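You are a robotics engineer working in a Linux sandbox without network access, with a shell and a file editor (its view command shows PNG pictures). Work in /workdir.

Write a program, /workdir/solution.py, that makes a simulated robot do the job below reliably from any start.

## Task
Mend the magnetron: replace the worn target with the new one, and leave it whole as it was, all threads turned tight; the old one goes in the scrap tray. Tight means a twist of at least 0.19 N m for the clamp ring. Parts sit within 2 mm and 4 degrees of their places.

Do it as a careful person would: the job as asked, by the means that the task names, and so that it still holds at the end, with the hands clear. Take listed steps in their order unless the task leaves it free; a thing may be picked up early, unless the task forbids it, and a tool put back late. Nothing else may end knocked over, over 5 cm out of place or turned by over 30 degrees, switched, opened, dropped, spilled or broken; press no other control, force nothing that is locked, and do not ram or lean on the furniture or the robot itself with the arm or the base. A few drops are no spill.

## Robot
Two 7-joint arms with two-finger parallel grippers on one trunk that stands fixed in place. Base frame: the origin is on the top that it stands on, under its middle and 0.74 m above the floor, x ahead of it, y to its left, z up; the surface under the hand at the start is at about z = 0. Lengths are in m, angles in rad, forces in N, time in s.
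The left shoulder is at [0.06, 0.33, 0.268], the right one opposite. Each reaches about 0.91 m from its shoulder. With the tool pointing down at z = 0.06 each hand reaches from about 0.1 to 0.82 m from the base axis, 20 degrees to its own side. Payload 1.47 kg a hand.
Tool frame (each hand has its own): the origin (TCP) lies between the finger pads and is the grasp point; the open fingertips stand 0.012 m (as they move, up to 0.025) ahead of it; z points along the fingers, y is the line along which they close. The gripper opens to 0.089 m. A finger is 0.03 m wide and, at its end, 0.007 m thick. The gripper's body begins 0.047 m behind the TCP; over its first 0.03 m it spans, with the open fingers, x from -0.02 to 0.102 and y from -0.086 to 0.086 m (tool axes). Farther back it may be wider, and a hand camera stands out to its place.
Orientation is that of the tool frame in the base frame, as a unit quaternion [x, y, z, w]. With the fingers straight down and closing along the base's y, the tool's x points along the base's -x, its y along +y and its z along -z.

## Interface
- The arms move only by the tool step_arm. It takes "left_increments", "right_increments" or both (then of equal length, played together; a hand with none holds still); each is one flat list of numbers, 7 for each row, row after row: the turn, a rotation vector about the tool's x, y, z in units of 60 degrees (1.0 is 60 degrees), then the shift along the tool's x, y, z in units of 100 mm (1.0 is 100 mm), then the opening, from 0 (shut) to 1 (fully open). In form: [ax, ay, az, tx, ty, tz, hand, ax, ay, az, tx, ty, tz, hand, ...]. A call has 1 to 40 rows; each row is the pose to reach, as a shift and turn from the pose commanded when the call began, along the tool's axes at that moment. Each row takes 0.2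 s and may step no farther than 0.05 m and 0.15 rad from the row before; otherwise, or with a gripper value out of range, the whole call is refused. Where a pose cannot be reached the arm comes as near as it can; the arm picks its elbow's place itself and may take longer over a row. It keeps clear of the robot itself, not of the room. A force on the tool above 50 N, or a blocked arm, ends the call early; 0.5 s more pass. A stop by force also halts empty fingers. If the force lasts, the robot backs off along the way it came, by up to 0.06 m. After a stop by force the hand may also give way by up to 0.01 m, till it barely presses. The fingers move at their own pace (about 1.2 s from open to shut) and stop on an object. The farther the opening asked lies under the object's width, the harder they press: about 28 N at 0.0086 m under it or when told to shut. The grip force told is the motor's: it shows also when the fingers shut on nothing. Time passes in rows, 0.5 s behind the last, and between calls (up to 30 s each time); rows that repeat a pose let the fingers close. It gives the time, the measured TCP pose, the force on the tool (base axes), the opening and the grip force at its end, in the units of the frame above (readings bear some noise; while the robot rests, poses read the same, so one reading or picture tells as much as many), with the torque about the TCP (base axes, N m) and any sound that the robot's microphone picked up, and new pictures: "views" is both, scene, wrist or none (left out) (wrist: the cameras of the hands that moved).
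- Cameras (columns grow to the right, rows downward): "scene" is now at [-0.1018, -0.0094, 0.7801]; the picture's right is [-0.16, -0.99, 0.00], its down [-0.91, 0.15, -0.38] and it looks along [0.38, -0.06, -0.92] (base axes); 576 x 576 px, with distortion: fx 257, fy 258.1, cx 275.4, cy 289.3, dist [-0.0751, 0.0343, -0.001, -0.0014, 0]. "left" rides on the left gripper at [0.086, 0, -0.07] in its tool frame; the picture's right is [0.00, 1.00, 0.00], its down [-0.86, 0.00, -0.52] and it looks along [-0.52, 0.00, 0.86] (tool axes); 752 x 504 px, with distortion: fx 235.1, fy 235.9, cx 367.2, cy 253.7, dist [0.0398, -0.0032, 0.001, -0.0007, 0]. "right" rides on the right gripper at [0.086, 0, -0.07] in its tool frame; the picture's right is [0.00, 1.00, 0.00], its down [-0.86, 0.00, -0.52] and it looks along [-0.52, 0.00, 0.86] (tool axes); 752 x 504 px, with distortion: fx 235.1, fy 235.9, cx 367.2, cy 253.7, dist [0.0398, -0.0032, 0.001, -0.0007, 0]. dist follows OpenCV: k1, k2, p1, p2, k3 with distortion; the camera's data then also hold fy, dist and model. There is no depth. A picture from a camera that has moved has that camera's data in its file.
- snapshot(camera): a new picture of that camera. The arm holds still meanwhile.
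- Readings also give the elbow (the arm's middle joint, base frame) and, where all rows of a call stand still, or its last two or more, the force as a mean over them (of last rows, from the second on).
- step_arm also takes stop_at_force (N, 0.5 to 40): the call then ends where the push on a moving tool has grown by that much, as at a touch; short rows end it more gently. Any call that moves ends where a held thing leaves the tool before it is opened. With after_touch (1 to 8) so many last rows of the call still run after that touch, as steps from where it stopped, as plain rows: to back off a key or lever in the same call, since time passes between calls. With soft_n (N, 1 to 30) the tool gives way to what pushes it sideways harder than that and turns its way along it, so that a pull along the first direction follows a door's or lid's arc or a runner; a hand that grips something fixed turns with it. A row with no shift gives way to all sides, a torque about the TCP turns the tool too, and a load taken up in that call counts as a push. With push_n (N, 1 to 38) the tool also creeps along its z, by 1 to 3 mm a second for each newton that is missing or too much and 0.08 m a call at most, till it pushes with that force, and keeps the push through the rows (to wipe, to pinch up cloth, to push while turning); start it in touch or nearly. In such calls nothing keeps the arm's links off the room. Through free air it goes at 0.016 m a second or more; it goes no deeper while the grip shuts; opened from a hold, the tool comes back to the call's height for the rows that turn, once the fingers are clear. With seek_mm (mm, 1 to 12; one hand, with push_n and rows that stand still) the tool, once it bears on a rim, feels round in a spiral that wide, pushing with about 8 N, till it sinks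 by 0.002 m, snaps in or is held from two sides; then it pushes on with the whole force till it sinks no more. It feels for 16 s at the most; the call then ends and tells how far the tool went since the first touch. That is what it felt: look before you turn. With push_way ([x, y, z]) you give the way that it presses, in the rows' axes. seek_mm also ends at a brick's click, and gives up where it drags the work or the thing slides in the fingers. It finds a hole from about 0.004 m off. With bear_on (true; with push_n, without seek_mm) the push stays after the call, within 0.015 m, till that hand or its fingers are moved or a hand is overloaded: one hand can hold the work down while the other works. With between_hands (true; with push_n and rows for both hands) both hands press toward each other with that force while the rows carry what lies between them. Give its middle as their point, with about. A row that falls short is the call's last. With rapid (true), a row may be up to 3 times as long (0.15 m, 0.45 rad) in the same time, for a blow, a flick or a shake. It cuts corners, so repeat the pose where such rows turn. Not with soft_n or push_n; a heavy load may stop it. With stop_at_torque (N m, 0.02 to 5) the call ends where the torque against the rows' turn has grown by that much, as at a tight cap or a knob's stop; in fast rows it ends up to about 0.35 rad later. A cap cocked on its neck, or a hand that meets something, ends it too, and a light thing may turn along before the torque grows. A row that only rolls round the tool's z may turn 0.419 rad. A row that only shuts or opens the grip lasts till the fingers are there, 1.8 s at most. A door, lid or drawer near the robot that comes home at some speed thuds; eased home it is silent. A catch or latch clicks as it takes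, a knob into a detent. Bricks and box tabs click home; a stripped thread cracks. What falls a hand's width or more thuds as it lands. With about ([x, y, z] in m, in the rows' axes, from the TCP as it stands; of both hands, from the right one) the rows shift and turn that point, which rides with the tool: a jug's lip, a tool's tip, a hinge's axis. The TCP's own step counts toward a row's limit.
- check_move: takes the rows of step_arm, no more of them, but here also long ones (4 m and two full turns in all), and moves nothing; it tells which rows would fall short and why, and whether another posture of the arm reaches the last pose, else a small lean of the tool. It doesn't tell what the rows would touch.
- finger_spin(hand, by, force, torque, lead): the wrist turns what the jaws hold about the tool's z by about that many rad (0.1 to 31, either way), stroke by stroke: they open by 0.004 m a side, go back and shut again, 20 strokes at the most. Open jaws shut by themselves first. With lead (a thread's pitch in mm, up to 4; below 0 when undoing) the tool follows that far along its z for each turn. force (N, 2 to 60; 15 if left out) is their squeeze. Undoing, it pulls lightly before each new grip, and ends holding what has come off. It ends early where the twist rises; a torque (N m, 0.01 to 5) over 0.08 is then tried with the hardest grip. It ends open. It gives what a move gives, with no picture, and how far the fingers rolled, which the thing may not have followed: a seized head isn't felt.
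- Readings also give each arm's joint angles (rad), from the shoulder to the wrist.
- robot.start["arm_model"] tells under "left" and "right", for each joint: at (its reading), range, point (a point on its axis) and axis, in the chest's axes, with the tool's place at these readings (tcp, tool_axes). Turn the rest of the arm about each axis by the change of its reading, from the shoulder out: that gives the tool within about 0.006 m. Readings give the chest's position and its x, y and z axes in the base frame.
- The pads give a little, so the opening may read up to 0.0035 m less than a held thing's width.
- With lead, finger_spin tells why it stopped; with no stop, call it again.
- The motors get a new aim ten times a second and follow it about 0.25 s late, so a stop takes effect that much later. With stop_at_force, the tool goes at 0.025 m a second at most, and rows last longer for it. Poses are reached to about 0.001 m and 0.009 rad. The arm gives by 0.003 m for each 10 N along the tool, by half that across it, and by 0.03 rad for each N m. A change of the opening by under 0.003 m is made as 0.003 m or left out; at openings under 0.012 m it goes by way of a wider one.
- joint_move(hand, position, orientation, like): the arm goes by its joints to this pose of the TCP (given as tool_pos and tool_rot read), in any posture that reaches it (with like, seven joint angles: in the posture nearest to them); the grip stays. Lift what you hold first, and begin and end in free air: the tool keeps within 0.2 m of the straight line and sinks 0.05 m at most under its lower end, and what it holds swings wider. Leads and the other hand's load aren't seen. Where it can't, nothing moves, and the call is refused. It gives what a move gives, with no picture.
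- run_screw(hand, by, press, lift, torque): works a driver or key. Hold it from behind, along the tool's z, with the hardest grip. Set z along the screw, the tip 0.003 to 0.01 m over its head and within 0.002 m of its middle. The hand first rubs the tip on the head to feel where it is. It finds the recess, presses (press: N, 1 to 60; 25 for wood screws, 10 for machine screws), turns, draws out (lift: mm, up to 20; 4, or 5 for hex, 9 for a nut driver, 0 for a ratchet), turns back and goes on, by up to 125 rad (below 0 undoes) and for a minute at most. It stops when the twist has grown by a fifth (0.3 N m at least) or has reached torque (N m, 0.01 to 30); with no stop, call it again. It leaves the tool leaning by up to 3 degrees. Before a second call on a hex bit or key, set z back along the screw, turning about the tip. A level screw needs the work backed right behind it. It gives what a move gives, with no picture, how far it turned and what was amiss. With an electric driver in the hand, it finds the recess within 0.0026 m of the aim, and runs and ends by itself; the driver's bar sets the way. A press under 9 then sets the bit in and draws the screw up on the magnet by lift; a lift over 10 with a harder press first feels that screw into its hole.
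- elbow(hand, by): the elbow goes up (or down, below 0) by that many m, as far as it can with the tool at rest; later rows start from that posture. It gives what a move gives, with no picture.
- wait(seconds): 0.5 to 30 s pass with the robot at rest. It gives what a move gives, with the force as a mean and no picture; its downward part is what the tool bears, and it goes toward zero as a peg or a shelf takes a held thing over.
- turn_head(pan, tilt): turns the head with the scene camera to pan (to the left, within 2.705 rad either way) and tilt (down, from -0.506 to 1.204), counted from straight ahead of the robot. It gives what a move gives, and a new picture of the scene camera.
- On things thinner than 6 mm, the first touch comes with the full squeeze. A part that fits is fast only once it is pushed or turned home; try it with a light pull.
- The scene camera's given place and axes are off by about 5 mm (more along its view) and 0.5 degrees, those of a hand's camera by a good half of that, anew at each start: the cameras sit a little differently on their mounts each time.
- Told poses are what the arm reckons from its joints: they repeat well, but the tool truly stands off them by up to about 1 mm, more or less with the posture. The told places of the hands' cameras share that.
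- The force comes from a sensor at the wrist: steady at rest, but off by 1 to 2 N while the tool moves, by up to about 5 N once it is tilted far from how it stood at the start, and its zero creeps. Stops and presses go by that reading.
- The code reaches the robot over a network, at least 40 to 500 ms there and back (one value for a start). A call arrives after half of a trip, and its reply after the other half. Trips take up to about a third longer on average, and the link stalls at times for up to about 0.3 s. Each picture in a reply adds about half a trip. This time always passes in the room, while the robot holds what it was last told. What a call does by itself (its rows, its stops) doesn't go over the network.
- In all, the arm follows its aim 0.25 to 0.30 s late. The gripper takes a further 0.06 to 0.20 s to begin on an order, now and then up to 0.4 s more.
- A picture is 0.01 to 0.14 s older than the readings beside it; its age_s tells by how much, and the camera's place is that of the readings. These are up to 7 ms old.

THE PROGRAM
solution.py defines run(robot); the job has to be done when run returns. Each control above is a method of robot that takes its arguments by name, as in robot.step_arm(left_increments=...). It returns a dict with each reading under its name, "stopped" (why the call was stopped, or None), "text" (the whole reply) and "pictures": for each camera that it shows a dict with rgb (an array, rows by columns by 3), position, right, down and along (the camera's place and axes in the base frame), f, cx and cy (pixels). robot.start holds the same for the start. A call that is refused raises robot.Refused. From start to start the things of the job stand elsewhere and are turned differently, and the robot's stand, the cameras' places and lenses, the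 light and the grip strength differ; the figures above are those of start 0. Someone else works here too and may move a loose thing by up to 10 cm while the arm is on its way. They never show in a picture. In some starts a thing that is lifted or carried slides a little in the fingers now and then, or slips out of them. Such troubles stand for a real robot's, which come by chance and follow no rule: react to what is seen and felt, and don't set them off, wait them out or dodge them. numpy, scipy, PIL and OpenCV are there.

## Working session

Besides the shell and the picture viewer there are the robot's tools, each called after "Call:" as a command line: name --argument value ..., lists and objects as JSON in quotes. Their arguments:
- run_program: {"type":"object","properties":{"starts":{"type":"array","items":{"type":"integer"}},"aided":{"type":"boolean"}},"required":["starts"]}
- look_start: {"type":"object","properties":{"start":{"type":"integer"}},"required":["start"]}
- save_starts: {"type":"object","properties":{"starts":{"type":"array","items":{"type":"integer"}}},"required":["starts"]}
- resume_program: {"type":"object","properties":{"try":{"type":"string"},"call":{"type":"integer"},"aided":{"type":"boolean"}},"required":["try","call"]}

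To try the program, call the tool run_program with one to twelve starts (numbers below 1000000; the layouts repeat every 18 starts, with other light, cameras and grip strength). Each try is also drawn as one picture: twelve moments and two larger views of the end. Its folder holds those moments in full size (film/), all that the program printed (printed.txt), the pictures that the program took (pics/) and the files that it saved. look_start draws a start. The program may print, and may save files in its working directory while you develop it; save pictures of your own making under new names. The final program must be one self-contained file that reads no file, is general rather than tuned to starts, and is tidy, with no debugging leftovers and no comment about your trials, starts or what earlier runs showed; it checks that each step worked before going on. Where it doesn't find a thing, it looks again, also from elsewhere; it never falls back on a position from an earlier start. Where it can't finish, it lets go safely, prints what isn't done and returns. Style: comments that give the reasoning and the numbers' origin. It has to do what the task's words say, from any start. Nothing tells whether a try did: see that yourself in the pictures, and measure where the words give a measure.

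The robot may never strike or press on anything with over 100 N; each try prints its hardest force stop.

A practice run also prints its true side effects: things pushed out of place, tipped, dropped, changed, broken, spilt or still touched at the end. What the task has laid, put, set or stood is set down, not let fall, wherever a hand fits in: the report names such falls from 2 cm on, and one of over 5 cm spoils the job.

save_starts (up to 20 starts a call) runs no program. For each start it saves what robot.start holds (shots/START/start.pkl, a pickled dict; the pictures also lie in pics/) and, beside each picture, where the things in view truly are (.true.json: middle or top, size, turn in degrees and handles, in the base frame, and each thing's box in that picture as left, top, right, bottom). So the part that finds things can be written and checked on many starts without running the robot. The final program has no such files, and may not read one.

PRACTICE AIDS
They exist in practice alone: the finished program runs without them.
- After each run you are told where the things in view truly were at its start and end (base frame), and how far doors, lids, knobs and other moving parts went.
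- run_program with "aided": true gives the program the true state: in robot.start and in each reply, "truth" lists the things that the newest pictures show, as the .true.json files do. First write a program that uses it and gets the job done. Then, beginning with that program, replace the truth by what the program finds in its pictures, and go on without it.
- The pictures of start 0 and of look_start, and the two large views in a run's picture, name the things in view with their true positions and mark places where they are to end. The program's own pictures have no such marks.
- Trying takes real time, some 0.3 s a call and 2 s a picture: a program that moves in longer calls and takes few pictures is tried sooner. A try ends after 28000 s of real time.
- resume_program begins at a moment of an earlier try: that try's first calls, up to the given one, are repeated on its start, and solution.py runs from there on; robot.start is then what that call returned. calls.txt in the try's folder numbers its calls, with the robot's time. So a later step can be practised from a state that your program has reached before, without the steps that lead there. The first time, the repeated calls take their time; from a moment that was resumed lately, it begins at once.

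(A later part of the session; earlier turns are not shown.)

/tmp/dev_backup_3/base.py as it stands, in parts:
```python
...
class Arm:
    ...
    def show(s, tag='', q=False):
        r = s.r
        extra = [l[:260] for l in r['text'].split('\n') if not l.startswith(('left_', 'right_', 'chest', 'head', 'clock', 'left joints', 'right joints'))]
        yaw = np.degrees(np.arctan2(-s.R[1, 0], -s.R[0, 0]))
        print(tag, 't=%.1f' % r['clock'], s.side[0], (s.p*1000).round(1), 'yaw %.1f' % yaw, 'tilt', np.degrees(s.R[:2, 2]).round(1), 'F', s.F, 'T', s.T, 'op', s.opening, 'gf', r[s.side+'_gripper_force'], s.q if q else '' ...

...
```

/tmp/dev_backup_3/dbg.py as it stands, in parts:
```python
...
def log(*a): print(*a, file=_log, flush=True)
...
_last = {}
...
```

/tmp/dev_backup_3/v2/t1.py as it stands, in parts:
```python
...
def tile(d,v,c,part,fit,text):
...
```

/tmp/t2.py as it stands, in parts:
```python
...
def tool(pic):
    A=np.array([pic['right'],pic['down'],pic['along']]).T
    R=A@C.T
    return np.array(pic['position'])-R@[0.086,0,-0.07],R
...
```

View /tmp/a.png

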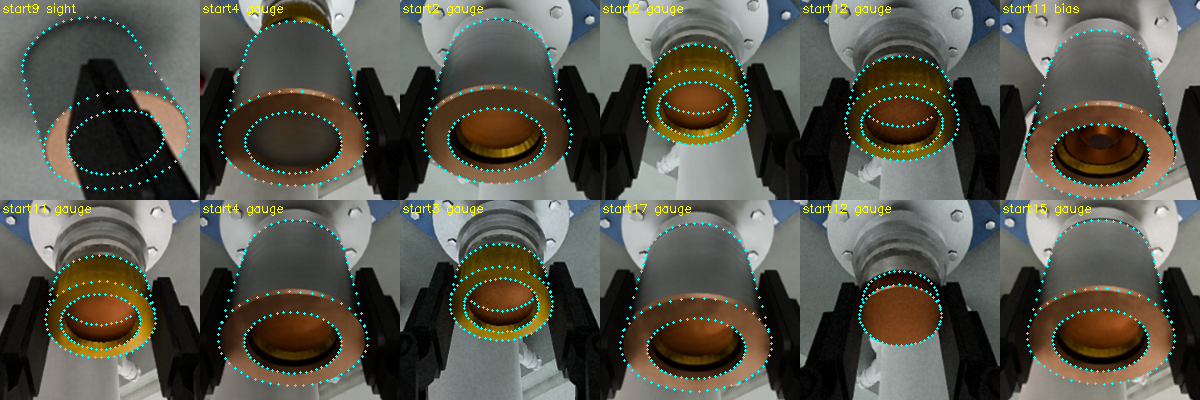

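```bash
cd /workdir && mkdir -p dev/v1 && cp dev/p?_*.py dev/dbg.py dev/v1/ && cat > dev/p0_head.py <<'E'
"""Replaces the worn sputter target of a magnetron.

The leaflet on the bench gives the build: a target lies in the cathode's pocket, a clamp ring is
screwed over it, and a ground shield is pushed on till it clicks. So the shield is pulled off, the
ring unscrewed, the targets swapped, and all is put back in reverse.

The arm farther from the magnetron does the fine work, as it has room to turn its wrist there. The
other arm stays turned away and comes out only for places that the first can't reach. The next step
is always chosen from the state of the parts, so one that slips or is moved is searched for, set
upright on the bench and used again.

Lengths are in m, angles in rad, forces in N, all in the base frame.
"""
from collections import namedtuple
from dataclasses import dataclass
from functools import lru_cache

import cv2
import numpy as np
from scipy.optimize import least_squares
from scipy.spatial.transform import Rotation

UP = np.array([0.0, 0.0, 1.0])
COPPER, BRASS = (0, 39), (31, 62)   # hues in degrees
Frame = namedtuple("Frame", "place axes")


class Trouble(Exception):
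    """A step didn't work."""


class Lost(Trouble):
    """The part is not in the fingers, or not where it was thought to be."""

    def __init__(self, part, how):
        super().__init__("the %s %s" % (part.name, how))
        self.part = part


@dataclass(eq=False)
class Part:
    """One of the four round parts."""
    name: str
    radius: float
    hole: float       # radius of the opening in its top; 0 for a disc
    bore: float       # radius of the opening in its underside
    height: float
    tips: float       # how far above its underside the fingertips end when they grip it
    seat: float       # height of its centre on the magnetron
    hues: tuple       # of its top
    grey: bool = False          # all but its top is bare steel
    mounted: bool = True        # it is on the magnetron's axis
    home: bool = False          # it is as the job has to leave it
    lost: bool = False          # it has to be searched for
    astray: bool = False        # it has to be set upright on the bench
    place: np.ndarray = None    # its centre
    axis: np.ndarray = None     # the way its top faces

    def stature(self, axis):
        """Height of its centre over the ground that it rests on with that axis."""
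        return self.radius * np.hypot(*axis[:2]) + self.height / 2 * abs(axis[2])

    def floor(self):
        """Height of its lowest point."""
        return self.place[2] - self.stature(self.axis)


def make_parts():
    """Sizes and colours as measured on the parts.

    The pocket is 2 mm deep, so the fingertips stay 3 mm above a target's underside.
    """
    return (Part("shield", 0.029, 0.019, 0.0268, 0.050, 0.020, 0.110, COPPER, grey=True, home=True),
            Part("clamp ring", 0.0245, 0.0178, 0.0222, 0.018, 0.003, 0.121, BRASS, home=True),
            Part("worn target", 0.019, 0.0, 0.0, 0.010, 0.003, 0.123, COPPER),
            Part("new target", 0.019, 0.0, 0.0, 0.010, 0.003, 0.123, COPPER, mounted=False))


def unit(vectors):
    return vectors / np.linalg.norm(vectors, axis=-1, keepdims=True)


def turn(vector):
    return cv2.Rodrigues(np.asarray(vector, float))[0]


def heading(angle):
    return np.array([np.cos(angle), np.sin(angle), 0.0])


def bearing(vector):
    return np.arctan2(vector[1], vector[0])


def apart(a, b):
    """Distance as seen from above."""
    return np.linalg.norm(np.asarray(a)[..., :2] - np.asarray(b)[..., :2], axis=-1)


def level(point, z):
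    return np.array([point[0], point[1], z])


def squared(axis):
    """The nearest axis of a part that stands on an end or lies on its side."""
    return unit(level(axis, 0.0)) if abs(axis[2]) < 0.7 else np.sign(axis[2]) * UP


def circle(count):
    angles = np.linspace(0, 2 * np.pi, count, endpoint=False)
    return np.c_[np.cos(angles), np.sin(angles), np.zeros(count)]


def spokes(axis, count):
    """Directions all round an axis. They start from a skew line, which no axis follows exactly."""
    first = unit(np.cross([0.6, 0.64, 0.48], axis))
    return circle(count) @ [first, np.cross(axis, first), axis]


def square(half, step):
    """A level grid of offsets, as rows by columns by 3."""
    ticks = np.arange(-round(half / step), round(half / step) + 1) * step
    x, y = np.meshgrid(ticks, ticks, indexing="ij")
    return np.stack([x, y, 0 * x], -1)


E
cat > dev/p1_view.py <<'E'
# ---------------------------------------------------------------- seeing

def told_camera(picture):
    return Frame(np.array(picture["position"], float),
                 np.array([picture["right"], picture["down"], picture["along"]], float).T)


class View:
    """One picture with its camera: maps between pixels and the base frame."""

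    def __init__(self, picture, camera=None, before=None):
        self.place, self.axes = camera or told_camera(picture)
        self.lens = np.array([[picture["f"], 0, picture["cx"]],
                              [0, picture.get("fy", picture["f"]), picture["cy"]], [0, 0, 1.0]])
        self.dist = np.array(picture.get("dist", np.zeros(5)), float)
        # Bench, wall and floor are all grey, so the median colour is the camera's cast.
        rgb = cv2.GaussianBlur(np.asarray(picture["rgb"], np.float32) / 255, (0, 0), 0.7)
        lit = rgb[(rgb.min(2) > 0.2) & (rgb.max(2) < 0.95) & (rgb.min(2) > 0.7 * rgb.max(2))]
        if len(lit):
            rgb = rgb / np.median(lit / lit[:, 1:2], axis=0).astype(np.float32)
        self.lab = cv2.cvtColor(np.clip(rgb, 0, 1), cv2.COLOR_RGB2Lab)
        self.hue, self.colour, value = cv2.split(cv2.cvtColor(rgb, cv2.COLOR_RGB2HSV))
        # Edges as doubled angles, so that steps of either sign add up. Their length nears 1 where
        # they stand out of the picture's grain.
        dx, dy = (cv2.Sobel(self.lab, -1, *order, scale=1 / 8) for order in ((1, 0), (0, 1)))
        slopes = np.dstack([term.sum(2) for term in (dx * dx - dy * dy, 2 * dx * dy, dx * dx + dy * dy)])
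        slopes = cv2.GaussianBlur(slopes, (0, 0), 1.0)
        self.edges = slopes[..., :2] / (slopes[..., 2:] + 2 + 3 * np.median(slopes[..., 2]))
        # Brightness is counted against the bench, the commonest grey in front of the robot.
        patch = square(0.2, 0.01) * [0.6, 2.0, 0] + [0.24, 0.0, 0.0]
        seen = self.sample(np.dstack([value, self.colour]), patch).reshape(-1, 2)
        greys = seen[(seen[:, 1] < 0.15) & (seen[:, 0] > 0.15), 0]
        self.light = value / (np.percentile(greys, 40) if len(greys) > 30 else np.median(value))
        # Masks: bare steel; bare bench, shaded or lit; what differs from a view from the same place.
        self.steel = np.float32(self.colour < 0.3)
        self.bench = np.float32((self.colour < 0.2) & (self.light > 0.45) & (self.light < 1.35))
        self.changed = np.float32(np.abs(self.light - (before or self).light) > 0.2)

    def pixels(self, points):
        """Pixels of base-frame points; what lies behind the lens falls far off the picture."""
        local = (np.asarray(points) - self.place) @ self.axes
        depth = np.maximum(local[..., 2], 1e-3)
        x, y = np.clip(local[..., 0] / depth, -2, 2), np.clip(local[..., 1] / depth, -2, 2)
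        k1, k2, p1, p2, k3 = self.dist
        r2 = x * x + y * y
        gain = 1 + r2 * (k1 + r2 * (k2 + r2 * k3))
        u = x * gain + 2 * p1 * x * y + p2 * (r2 + 2 * x * x)
        v = y * gain + p1 * (r2 + 2 * y * y) + 2 * p2 * x * y
        uv = np.stack([u, v], -1) * self.lens.diagonal()[:2] + self.lens[:2, 2]
        return np.where(local[..., 2:] > 1e-3, uv, -1e4)

    def along(self, point, z):
        """Where the line of sight through a point meets the level z."""
        ray = point - self.place
        return self.place + ray * (z - self.place[2]) / min(ray[2], -1e-3)

    def sample(self, image, points):
        """Values of an image of this view at base-frame points; NaN outside of it."""
        uv = self.pixels(points)
        flat = uv.reshape(-1, 2).astype(np.float32)
        grid = np.resize(flat, (-(-len(flat) // 1024), 1024, 2))
        values = cv2.remap(image, grid, None, cv2.INTER_LINEAR, borderValue=(np.nan,) * 4)
        return values.reshape((-1,) + image.shape[2:])[:len(flat)].reshape(uv.shape[:-1] + image.shape[2:])

    def share(self, mask, points):
        """How much of each set of points a mask covers."""
        return np.nan_to_num(self.sample(mask, points)).mean(-1)

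    @lru_cache(8)
    def tint(self, part):
        """Mask of the pixels in the colour of the part's top. Mirroring a lamp, it pales and reddens."""
        lowest = part.hues[0] - np.interp(self.light, [1.4, 1.8], [0, 25])
        return np.float32(((self.hue - lowest) % 360 <= part.hues[1] - lowest)
                          & (self.colour > np.interp(self.light, [0.7, 1.5], [0.22, 0.05])))

    def grain(self, points):
        """The width of a pixel at those points."""
        return np.linalg.norm(points - self.place, axis=-1) / self.lens[0, 0]


E
cat > dev/p2_find.py <<'E'
def best_box(view, image, middle, reach, z, angles, kernel):
    """Slides and turns a kernel (cells of 4 mm) over the picture, flattened onto the level z."""
    best = (-np.inf, None, None)
    for angle in angles:
        cells = level(middle, z) + square(reach, 0.004) @ turn(angle * UP).T
        flat = np.nan_to_num(view.sample(image, cells))
        score = cv2.filter2D(flat, -1, kernel, borderType=cv2.BORDER_CONSTANT)
        at = np.unravel_index(np.argmax(score), score.shape)
        if score[at] > best[0]:
            best = (float(score[at]), level(cells[at], 0.0), angle)
    return best


def see_tray(view, near, reach):
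    """Score, middle and heading of the red 100 x 130 mm tray. What hides it counts as neither."""
    red = ((view.hue > 335) | (view.hue < 9)) & (view.colour > 0.45)
    return best_box(view, np.float32(red) - view.bench, near, reach + 0.08, 0.016,
                    np.radians(np.arange(-90, 90, 10)), np.full((25, 33), 1 / (25 * 33), np.float32))


def see_leaflet(view):
    """Score, middle and heading of the leaflet's foot: 420 mm of white with bench before it.

    Bench beside its ends tells it from the foot of the wall.
    """
    kernel = np.zeros((13, 125), np.float32)
    kernel[7:10, 10:-10] = 1 / (3 * 105)
    kernel[:5, 10:-10] = -1 / (5 * 105)
    kernel[5:9, :7] = kernel[5:9, -7:] = -0.5 / (4 * 14)
    white = np.float32((view.light > 1.35) & (view.colour < 0.3))
    return best_box(view, white - view.bench, [0.3, 0.0], 0.64, 0.0,
                    np.radians(np.arange(-44, 45, 2)), kernel / 2.5)


Fit = namedtuple("Fit", "score place axis")   # a score of 1 is a perfect fit


def stances(part, count, propped=False):
    """The ways in which a part's axis can point: on an end, propped up by 20 degrees, or on its side."""
    ends = [UP, *unit(UP + 0.35 * circle(6))] if propped else [UP]
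    if not part.hole:
        return ends + list(circle(count)[:count // 2])
    return ends + [-axis for axis in ends] + list(circle(count))


def outline(part, axis, eye, count, whole=True):
    """The part's visible edges, or just those of its near end, as points and tangents.

    The eye and the points count from its centre.
    """
    ways, facing = spokes(axis, count), axis @ eye
    front = axis * np.sign(facing) * part.height / 2
    mouth, throat = (part.hole, part.bore) if facing > 0 else (part.bore, part.hole)
    side = ways @ eye > part.radius
    face = np.full(count, abs(facing) > part.height / 2 + 0.08 * np.linalg.norm(eye))
    rims = [(front + part.radius * ways, side | face), (front + mouth * ways, face & (mouth > 0))]
    if whole:
        # The far end shows along the outside, and its opening through the near one.
        far = -front + throat * ways
        crossing = far + (eye - far) * part.height / (abs(facing) + part.height / 2)
        through = np.linalg.norm(crossing - front, axis=1) < mouth - 0.002
        rims += [(-front + part.radius * ways, side), (far, through & face)]
    points = [rim[seen] for rim, seen in rims]
    tangents = [np.cross(axis, ways[seen]) for _, seen in rims]
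    flat = eye - axis * facing
    lines = int(count * part.height * np.linalg.norm(flat) / (2 * np.pi * part.radius * np.linalg.norm(eye)))
    if whole and lines and side.any():
        # The two straight edges lie where the line of sight grazes the side.
        k = part.radius / np.linalg.norm(flat)
        for sign in (-1, 1):
            way = k * unit(flat) + sign * np.sqrt(1 - k * k) * np.cross(axis, unit(flat))
            points.append(np.outer((2 * np.arange(lines) + 1) / lines - 1, front) + part.radius * way)
            tangents.append(np.tile(axis, (lines, 1)))
    return np.vstack(points), np.vstack(tangents)


def colour_share(view, part, axis, places):
    """How much of the part's visible end and side has the right colour, at each of some near places.

    The end counts double, as the side is often in shade.
    """
    eye, ways = unit(view.place - places.mean(0)), spokes(axis, 16)
    top = axis @ eye > 0
    mouth = (part.hole if top else part.bore) or 0.3 * part.radius
    end = axis * np.sign(axis @ eye) * part.height / 2 + ways * (mouth + part.radius) / 2
    body = view.steel if part.grey else view.tint(part)
    right = [view.sample(view.tint(part) if top else body, places[:, None] + end),
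             view.sample(body, places[:, None] + ways * part.radius)]
    areas = np.r_[np.full(16, (part.radius ** 2 - mouth ** 2) * abs(axis @ eye)),
                  np.maximum(ways @ eye, 0) * part.height * part.radius]
    return np.nan_to_num(np.hstack(right)) @ areas / areas.sum()


def match(view, part, near, reach, axes, floors):
    """Slides the part over the picture, resting on each floor with each axis. Best matches first.

    The score is how well its outline lies along edges, times its share of the right colour.
    """
    def best_place(axis, floor):
        middle = view.along(near, floor + part.stature(axis))
        places = middle + square(reach, max(1.5 * view.grain(middle), reach / 12)).reshape(-1, 3)
        points, tangents = outline(part, axis, view.place - middle, 32)
        u, v = unit(view.pixels(middle + points + 1e-4 * tangents) - view.pixels(middle + points) + 1e-9).T
        edges = np.nan_to_num(view.sample(view.edges, places[:, None] + points))
        scores = (edges * np.c_[v * v - u * u, -2 * u * v]).sum(2).mean(1)
        scores *= colour_share(view, part, axis, places)
        return Fit(float(scores.max()), places[np.argmax(scores)], axis)

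    found = [max((best_place(axis, floor) for floor in floors), key=lambda fit: fit.score) for axis in axes]
    return sorted(found, key=lambda fit: -fit.score)


def candidates(view, part, tiles, axes):
    """The best match on each 40 mm tile that shows a sign of the part.

    The sign is its colour. A grey part on the grey bench may show only as a change.
    """
    signs = np.maximum(view.tint(part), view.changed * part.grey)
    middles = tiles + UP * part.height / 2
    shown = view.share(signs, middles[:, None] + square(0.036, 0.003).reshape(-1, 3)) > 0.04
    found = [match(view, part, middle, 0.02, axes, [middle[2] - part.height / 2])[0] for middle in middles[shown]]
    patch = square(part.radius, 0.002).reshape(-1, 3)
    return [fit._replace(score=fit.score * min(4 * view.share(signs, fit.place + patch), 1)) for fit in found]


def right_end(view, part, place, axis):
    """How well the end in view agrees: a ring's top is one flat face, its underside a thin rim."""
    facing = axis @ unit(view.place - place)
    if not part.hole or abs(facing) < 0.5:
        return 1.0
    end, ways = place + np.sign(facing) * axis * part.height / 2, spokes(axis, 32)
    across = [view.sample(view.lab, end + ways * radius)
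              for radius in np.linspace(part.hole + 0.0022, part.radius - 0.0015, 4)]
    # Across the face the colour changes by about 5 Lab units, across the rim by 30.
    flat = np.linalg.norm(np.ptp(np.nan_to_num(across), axis=0), axis=1) < 14
    return np.mean(flat == (facing > 0))


def refine(view, part, start, whole=True):
    """Fits the part to the edges within ever fewer pixels of its outline. Its size gives the distance."""
    _, place, axis = start
    for window in (4.0, 3.0, 2.5, 2.0, 1.5):
        points, tangents = outline(part, axis, view.place - place, 72, whole)
        across = unit(np.cross(tangents, view.place - place - points))
        grain = view.grain(place + points)[:, None]
        offsets = np.arange(-window, window + 0.01, 0.25)
        profile = view.sample(view.lab, place + points[:, None] + (across * grain)[:, None] * offsets[:, None])
        edge = np.linalg.norm(np.nan_to_num(profile[:, 4:] - profile[:, :-4]), axis=-1)
        before, peak, after = edge[:, :-2], edge[:, 1:-1], edge[:, 2:]
        shifts = offsets[3:-3] + 0.125 * (before - after) / np.minimum(before - 2 * peak + after, -1e-6)
        crest = (peak > 1.5) & (peak >= before) & (peak >= after)
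        worth = crest * np.sqrt(peak) / (1 + (shifts / window) ** 2)
        shifts, good = shifts[np.arange(len(points)), np.argmax(worth, axis=1)], crest.any(1)
        moves = np.c_[across, np.cross(points, across)] / grain

        def residuals(x):
            # Edges scatter by 0.4 pixels. Weak pulls to the start steady what they leave open.
            return np.r_[(moves @ x - shifts)[good] / 0.4, (place + x[:3] - start.place) / 0.02, x[3:] / 0.1]

        x = least_squares(residuals, np.zeros(6), loss="cauchy", x_scale=0.01).x
        place, axis = place + x[:3], turn(x[3:]) @ axis
    score = np.mean(good & (np.abs(moves @ x - shifts) < 0.8)) * right_end(view, part, place, axis)
    return Fit(float(score * colour_share(view, part, axis, place[None])[0]), place, axis)


def identify(view, part, axes, floors):
    """The best fit within 20 mm of the part's place, out of those axes and floors.

    A propped disc can look like a flat one, so square stances and the expected one are favoured.
    """
    def belief(fit):
        tilt = np.linalg.norm(np.cross(fit.axis, squared(fit.axis)))
        return fit.score * (1 - 0.4 * tilt) * (1.1 if fit.axis @ part.axis > 0.9 else 1.0)

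    return max((refine(view, part, fit) for fit in match(view, part, part.place, 0.02, axes, floors)[:6]), key=belief)


E
```

```text
(no output)
```

```bash
cd /workdir && cat > dev/p3_arm.py <<'E'
# ---------------------------------------------------------------- moving
# A pose is [x, y, z, yaw, lean]: the TCP, the side on which the hand camera stands, and how far
# the fingers are swung away from that side. Poses are blended number by number.

OPEN = 0.0887     # the widest opening
ROOMY = 0.018     # the fingers open by this much more than a part's width to go round it
TRAVEL = 0.19     # TCP height at which a held shield clears the cathode by 20 mm
HOVER = 0.06      # the hand looks at a spot from this far above its pose there
SLIDE = 0.008     # a part may slide down in the fingers by this much
CAMERA = np.array([0.086, 0.0, -0.07])            # its place in the tool frame
READY = [0.0, -0.5, 0.0, 1.9, 0.0, 1.74, 0.0]     # hand high before its shoulder, wrist mid-range
FOLDING = [-1.1, -0.3, 0.0, 1.9, 0.0, 1.54, 0.0]
FOLDED = [-2.18, 0.2, 0.0, 1.5, 0.0, 1.44, 0.0]   # turned out and back, clear of the other arm

Hold = namedtuple("Hold", "part place axis width")   # how a part sits in the tool frame


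def tool_axes(yaw, lean):
    return np.array([heading(yaw), heading(yaw - np.pi / 2), -UP]).T @ turn([0.0, -lean, 0.0])


def raised(pose, by):
    return pose + [0, 0, by, 0, 0]


def pose_for(place, yaw, lean, point):
    """The pose that brings a point of the tool frame to that place."""
    return np.r_[place - tool_axes(yaw, lean) @ point, yaw, lean]


def blend(poses, step):
    """Rows from the first pose through the others, within the limit of 0.15 rad a row."""
    rows = []
    for a, b in zip(poses, poses[1:]):
        count = max(np.linalg.norm((b - a)[:3]) / step, np.linalg.norm((b - a)[3:]) / 0.13, 1)
        rows += list(np.linspace(a, b, int(np.ceil(count)) + 1)[1:])
    return rows


def fingertips(opening):
    """How far the fingertips stand ahead of the TCP, as felt on the bench: they swing as they shut."""
    return np.interp(opening, [0, 0.02, 0.038, 0.049, 0.058, 0.07, OPEN],
                     [0.0252, 0.0258, 0.025, 0.0235, 0.0221, 0.0195, 0.013])


def hold_on(part, axis=UP, yaw=0.0, lean=0.0, after=0.0, shift=0.0):
    """A good hold on a part with that axis, for a hand that leans differently after picking it up.

    The pads' middle, 12 mm up from their tips, lies on the part's axis, or a shift beside it.
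    Leaning fingers dip a corner, 15 mm from their middle. Whenever the part stands on an end,
    that corner stays 1.5 mm above the ground.
    """
    axes = tool_axes(yaw, lean)
    width = part.height if abs(axis @ axes[:, 1]) > 0.7 else 2 * part.radius
    place = (fingertips(width) - 0.012) * UP + shift * axes.T @ heading(yaw)
    if axis[2] or after != lean:
        standing = lean if axis[2] else after
        tips = max(part.tips, 0.0015 + 0.015 * abs(np.sin(standing)))
        place -= tool_axes(0.0, standing).T @ UP * (tips + 0.012 * np.cos(standing) - part.height / 2)
    return Hold(part, place, axes.T @ axis, width)


@lru_cache(16)
def hand_shape(opening):
    """Points on the underside of the hand, in the tool frame.

    Seen from below it is a T: the fingers' links stand out along y, the camera along x.
    """
    finger = [(0.0, fingertips(opening)), (0.007, fingertips(opening)), (0.015, 0.0), (0.03, -0.02), (0.042, -0.047)]
    points = [(x, side * (opening / 2 + out), z) for x in (-0.015, 0.0, 0.015) for side in (-1, 1) for out, z in finger]
    points += [(x, y, -0.047) for x in (-0.02, 0.02) for y in np.linspace(-0.05, 0.05, 5)]
    points += [(x, y, z) for x, z in ((0.045, -0.047), (0.075, -0.047), (0.102, -0.047), (0.115, -0.085))
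               for y in (-0.025, 0.0, 0.025)]
    body = [circle(10) * [0.04, 0.055, 0] - 0.077 * UP]
    return np.vstack([points] + body + [0.055 * circle(10) - back * UP for back in (0.12, 0.17, 0.22, 0.27)])


def hand_points(pose, opening, hold=None):
    """Points of the hand at a pose, and of the rims of what it holds."""
    axes = tool_axes(*pose[3:])
    points = [hand_shape(opening) @ axes.T]
    if hold:
        rim = hold.place + hold.part.radius * spokes(hold.axis, 8)
        points += [(rim + end * hold.axis * hold.part.height) @ axes.T - SLIDE * UP for end in (-0.5, 0.5)]
    return pose[:3] + np.vstack(points)


class Arm:
    """One arm. Rows count from the commanded pose, which is not told, so it is kept as the aim."""

    def __init__(self, robot, side):
        self.robot, self.side = robot, side
        self.model = robot.start["arm_model"][side]
        self.chest = Frame(np.array(robot.start["chest position"]), np.array(robot.start["chest axes"]).T)
        self.base = level(self.chest.place + self.chest.axes @ self.model["point"][0], 0.0)
        self.hold = None    # of the part in the fingers
        self.pose = np.zeros(5)
        self.read(robot.start)
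        self.take_aim()
        self.jaws = min(self.opening, OPEN)
        self.camera_axes = self.tool.axes.T @ told_camera(robot.start["pictures"][side]).axes
        self.bias = None    # how far off the camera sees things, in the tool frame

    def read(self, reply):
        self.tool = Frame(np.array(reply[self.side + "_tool_pos"]),
                          Rotation.from_quat(reply[self.side + "_tool_rot"]).as_matrix())
        self.force = np.array(reply[self.side + "_force"])
        self.twist = reply[self.side + "_torque"][2]
        self.opening = reply[self.side + "_opening"]
        self.text, self.pictures = reply["text"], reply.get("pictures")

    def take_aim(self):
        """Takes the measured pose for the commanded one."""
        axes, self.aim = self.tool.axes, self.tool
        yaw = np.unwrap([self.pose[3], np.arctan2(axes[0, 1], -axes[1, 1])])[1]
        self.pose = np.r_[self.tool.place, yaw, -np.arcsin(axes[2, 0])]

    def command(self, pose):
        self.pose, self.aim = pose, Frame(pose[:3], tool_axes(*pose[3:]))

    def increments(self, poses):
        turns = Rotation.from_matrix([self.aim.axes.T @ tool_axes(*pose[3:]) for pose in poses]).as_rotvec()
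        shifts = (np.array(poses)[:, :3] - self.aim.place) @ self.aim.axes
        rows = np.c_[turns / np.radians(60), shifts / 0.1, np.full(len(poses), self.jaws / OPEN)]
        return {self.side + "_increments": rows.ravel().tolist()}

    def reaches(self, poses):
        try:
            text = self.robot.check_move(**self.increments(poses))["text"]
        except self.robot.Refused:
            return False
        log("      check", len(poses), np.round(poses[-1], 3), text[:150].replace("\n", " "))  #DBG
        return "every row is in reach" in text

    def yaws(self, place, first=0.0, step=15):
        """Yaws in steps of so many degrees within the wrist's 3 rad to either side, for work at a place."""
        yaws = first + np.radians(np.arange(-450, 451, step))
        return yaws[np.abs(yaws - bearing(place - self.base)) < 3.0]

    def spans(self, pose):
        """Whether a pose is worth a check for reach.

        The wrist, 0.22 m up the tool, gets 0.74 m from the base. The folded elbow keeps it 0.178 m
        away with the tool at the bench, and 0.14 m at the magnetron's height.
        """
        wrist = pose[:3] - 0.22 * tool_axes(*pose[3:])[:, 2]
        return np.interp(wrist[2], [0.255, 0.355], [0.178, 0.14]) < apart(wrist, self.base) < 0.74

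    def strain(self, pose):
        """A small cost for a wrist far from mid-range, and a large one near its ends."""
        outward = bearing(pose[:3] - self.base)
        return 0.1 * abs(pose[3] - 0.6 * outward) + 3 * max(abs(pose[3] - outward) - 2.4, 0)

    def move(self, *poses, step=0.04, still=0, **options):
        """Goes through the poses and stays for some rows; tells whether it was stopped."""
        rows = blend([self.pose, *poses], step) + [poses[-1]] * still
        while rows:
            # A call takes 40 rows, and a rotation vector tells less than half a turn.
            count = sum(np.linalg.norm((row - self.pose)[3:]) < 3.0 for row in rows[:40])
            before, some, rows = self.pose, rows[:count], rows[count:]
            reply = self.robot.step_arm(**self.increments(some), **options)
            self.read(reply)
            stopped = reply["stopped"] or ""
            self.command(some[-1])
            show(self, reply, options)  #DBG
            if "row's line" in stopped:
                line = np.array(blend([before, *some], 0.0002))
                self.command(line[np.argmin(np.linalg.norm(line[:, :3] - self.tool.place, axis=1))])
            elif stopped or "push_n" in options or "out of reach" in self.text:
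                self.take_aim()
            # The pads give by up to 3.5 mm, so a narrower opening means that the part has gone.
            if self.hold and ("held thing" in stopped or self.opening < self.hold.width - 0.005):
                part, self.hold = self.hold.part, None
                raise Lost(part, "slipped out of the fingers")
            if "out of reach" in self.text:
                raise Trouble("the %s arm falls short" % self.side)
            if "held thing" in stopped:
                # Fingertips that have pressed on something count as having held it.
                return self.move(poses[-1], step=step, **options)
            if stopped:
                return True
        return False

    def travel(self, *poses, **options):
        """A move through free air, which also shows how well the aim is known.

        The tool stops about 0.4 mm off at random, so small misses are believed only in part.
        """
        stopped = self.move(*poses, **options)
        miss = self.tool.place - poses[-1][:3]
        if stopped or np.linalg.norm(miss) > 0.01:
            self.take_aim()
            raise Trouble("the %s arm didn't get to its place" % self.side)
        tilt = Rotation.from_matrix(self.tool.axes @ self.aim.axes.T).as_rotvec()
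        self.aim = Frame(self.aim.place + miss * (0.3 if np.linalg.norm(miss) < 0.0015 else 0.8),
                         turn(0.3 * tilt) @ self.aim.axes)
        return np.linalg.norm(miss)

    def settle(self, pose):
        """Travels to the pose, and again while it misses that by over a millimetre."""
        for _ in range(3):
            if self.travel(pose) < 0.001:
                break

    def touch(self, depth, push=2.0):
        """Sinks by that depth at the most, till it bears with that push; tells whether it does.

        A stop by force leaves the tool barely touching. The arm gives 1 mm for about 2.3 N, so
        steps of 0.7 mm build the push up gently.
        """
        free, lowest = self.force[2], raised(self.pose, -depth)
        for _ in range(4):
            if self.pose[2] > lowest[2]:
                self.move(lowest, step=0.001, stop_at_force=3)
                for _ in range(6):
                    if self.force[2] - free > push:
                        return True
                    self.move(raised(self.pose, -0.0007), still=1)
        return False

    def spread(self, opening):
        self.jaws, self.hold = min(opening, OPEN), None
        self.move(self.pose, still=1)

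    def grip(self, hold):
        self.jaws = 0.0
        self.move(self.pose, still=2)
        if abs(self.opening - hold.width) > 0.004:
            raise Lost(hold.part, "is not between the fingers")
        self.hold = hold

    def load(self):
        """Where the centre of the held part is."""
        return self.tool.place + self.tool.axes @ self.hold.place

    def look(self):
        """A picture from the hand, placed by the tool's reading, as that is what the arm steers by."""
        self.move(self.pose, views="wrist")
        place = self.tool.place + self.tool.axes @ (CAMERA if self.bias is None else CAMERA - self.bias)
        _last.update(picture=self.pictures[self.side], tool=tuple(self.tool), camera_axes=self.camera_axes, side=self.side, bias=self.bias)  #DBG
        return View(self.pictures[self.side], Frame(place, self.tool.axes @ self.camera_axes))

    def swing(self, joints):
        """Goes by the joints to a posture; the arm model gives the tool's pose there."""
        turned, shift = np.eye(3), np.zeros(3)
        for angle, at, point, axis in zip(joints, *(self.model[key] for key in ("at", "point", "axis"))):
            pivot, step = turned @ point + shift, turn(turned @ axis * (angle - at))
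            turned, shift = step @ turned, step @ (shift - pivot) + pivot
        place = self.chest.place + self.chest.axes @ (turned @ self.model["tcp"] + shift)
        axes = self.chest.axes @ turned @ np.transpose(self.model["tool_axes"])
        reply = self.robot.joint_move(hand=self.side, position=place.tolist(), like=joints,
                                      orientation=Rotation.from_matrix(axes).as_quat().tolist())
        self.read(reply)
        self.pose = np.zeros(5)
        self.take_aim()
        show(self, reply, {"swing": reply[self.side + "_joint angles"]})  #DBG
        if np.linalg.norm(self.tool.place - place) > 0.02:
            raise Trouble("the %s arm didn't get to its posture" % self.side)
        self.aim = Frame(place, axes)


# ---------------------------------------------------------------- the bench

class Room:
    """What stands on the bench, as a height over each point."""

    def __init__(self, parts):
        self.parts = parts
        self.cathode = None   # its axis, at the height that the main arm's readings give the bench
        self.rest = None      # middle of the new target's rest
        self.leaflet = None   # frame at the middle of its foot
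        self.tray = None      # frame at the middle of its floor
        self.blocked = []     # spots where a part met something unforeseen

    def seat(self, part):
        return self.cathode + part.seat * UP

    def ground(self, place):
        """Height of the bench, or of the tray's floor."""
        return self.cathode[2] + self.tray.place[2] * self.in_tray(place)

    def in_tray(self, place, margin=0.0):
        """Whether a place lies that far inside of the tray's 94 x 124 mm floor."""
        local = np.abs((place - self.tray.place) @ self.tray.axes)
        return (local[..., 0] < 0.047 - margin) & (local[..., 1] < 0.062 - margin)

    def backdrop(self, points, margin):
        """Height of the leaflet, which rises 265 mm over 150 mm, and of the wall with its pipes."""
        local = (points - self.leaflet.place) @ self.leaflet.axes
        wedge = np.clip(1.75 * (local[..., 0] + margin), 0, 0.275) * (np.abs(local[..., 1]) < 0.21 + margin)
        return np.where(points[..., 0] + margin > 0.53, 1.0, wedge)

    def tiles(self, z):
        """Points 40 mm apart on a level, over the bench as far as the arms reach."""
        tiles = square(0.88, 0.04).reshape(-1, 3)
        tiles = tiles[(tiles[:, 0] > -0.1) & (self.backdrop(tiles, -0.02) == 0)]
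        return tiles + z * UP

    def top(self, points, margin, without=None):
        """Height of whatever stands within the margin of each point, with some room above it."""
        # The magnetron's column, flange, water fittings and foot; the rest's plate and post.
        posts = [(self.cathode, radius, height) for radius, height in
                 ((0.022, 0.124), (0.027, 0.095), (0.056, 0.062), (0.075, 0.04), (0.097, 0.014))]
        posts += [(self.rest, 0.055, 0.008), (self.rest, 0.013, 0.02)]
        posts += [(spot, 0.03, 0.058) for spot in self.blocked]
        posts += [(part.place, part.radius + part.height / 4 * np.hypot(*part.axis[:2]),
                   part.place[2] + part.stature(part.axis) + 0.008) for part in self.parts if part is not without]
        rim = self.in_tray(points, -margin - 0.003) & ~self.in_tray(points, margin)
        heights = [height * (apart(points, middle) < radius + margin) for middle, radius, height in posts]
        return np.max(heights + [0.028 * rim, self.backdrop(points, margin)], axis=0)

    def sunk(self, hands, margin, without=None):
        """For each set of points, how far it must rise to keep that margin from everything."""
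        hands = np.asarray(hands)
        return (self.top(hands, margin, without) - hands[..., 2]).max(-1)

    def way(self, start, goal, bow, opening, hold):
        """Waypoints on the lowest arch over what stands between, so that nothing can fall far.

        Its middle bows out to x = bow, which takes it round the mast and the arms' bases.
        """
        middle = np.maximum((start + goal) / 2, [bow, *[-np.inf] * 4])
        half = blend([start, middle], 0.01)
        poses = np.array([start, *half, *blend([middle, goal], 0.01)])
        hands = [hand_points(pose, opening, hold) for pose in poses]
        need = poses[:, 2] + np.maximum(self.sunk(hands, 0.012, hold and hold.part), 0)
        corners = [0]
        while corners[-1] < len(poses) - 1:
            slopes = (need[corners[-1] + 1:] - need[corners[-1]]) / np.arange(1, len(poses) - corners[-1])
            corners.append(corners[-1] + 1 + np.flatnonzero(slopes > slopes.max() - 1e-6)[-1])
        poses[:, 2] = np.interp(np.arange(len(poses)), corners, need[corners])
        # The arm rounds corners, so a rise at the start gets a row to end in.
        rise = [poses[0]] * 2 if poses[0, 2] > start[2] else []
        return rise + list(poses[sorted({*corners[1:], len(half)})]) + [goal] * int(poses[-1, 2] > goal[2])

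    def free_spots(self, part, arms, near):
        """Spots on the bare bench for a part, roomy ones near the given place first.

        They lie where each of the arms works upright at ease, 0.26 to 0.62 m from its base, and
        at best beyond 0.34 m, where the hand can lean as well.
        """
        spots = (square(0.5, 0.02) + [0.3, 0.0, 0.0]).reshape(-1, 3)
        spots = spots[(spots[:, 0] > 0.21) & (spots[:, 0] < 0.41)]
        radii = np.array([apart(spots, arm.base) for arm in arms])
        margins = part.radius + np.array([0.015, 0.03, 0.045, 0.06, 0.075])
        space = np.sum([self.top(spots, margin, part) == 0 for margin in margins], axis=0)
        good = (space > 0) & (radii.min(0) > 0.26) & (radii.max(0) < 0.62)
        costs = apart(spots, near) - 0.08 * space + 2 * np.maximum(0.34 - radii.min(0), 0)
        chosen = []
        for spot in spots[good][np.argsort(costs[good])]:
            if len(chosen) < 4 and all(apart(spot, other) > 0.05 for other in chosen):
                chosen.append(spot)
        return chosen


E
```

```text
(no output)
```

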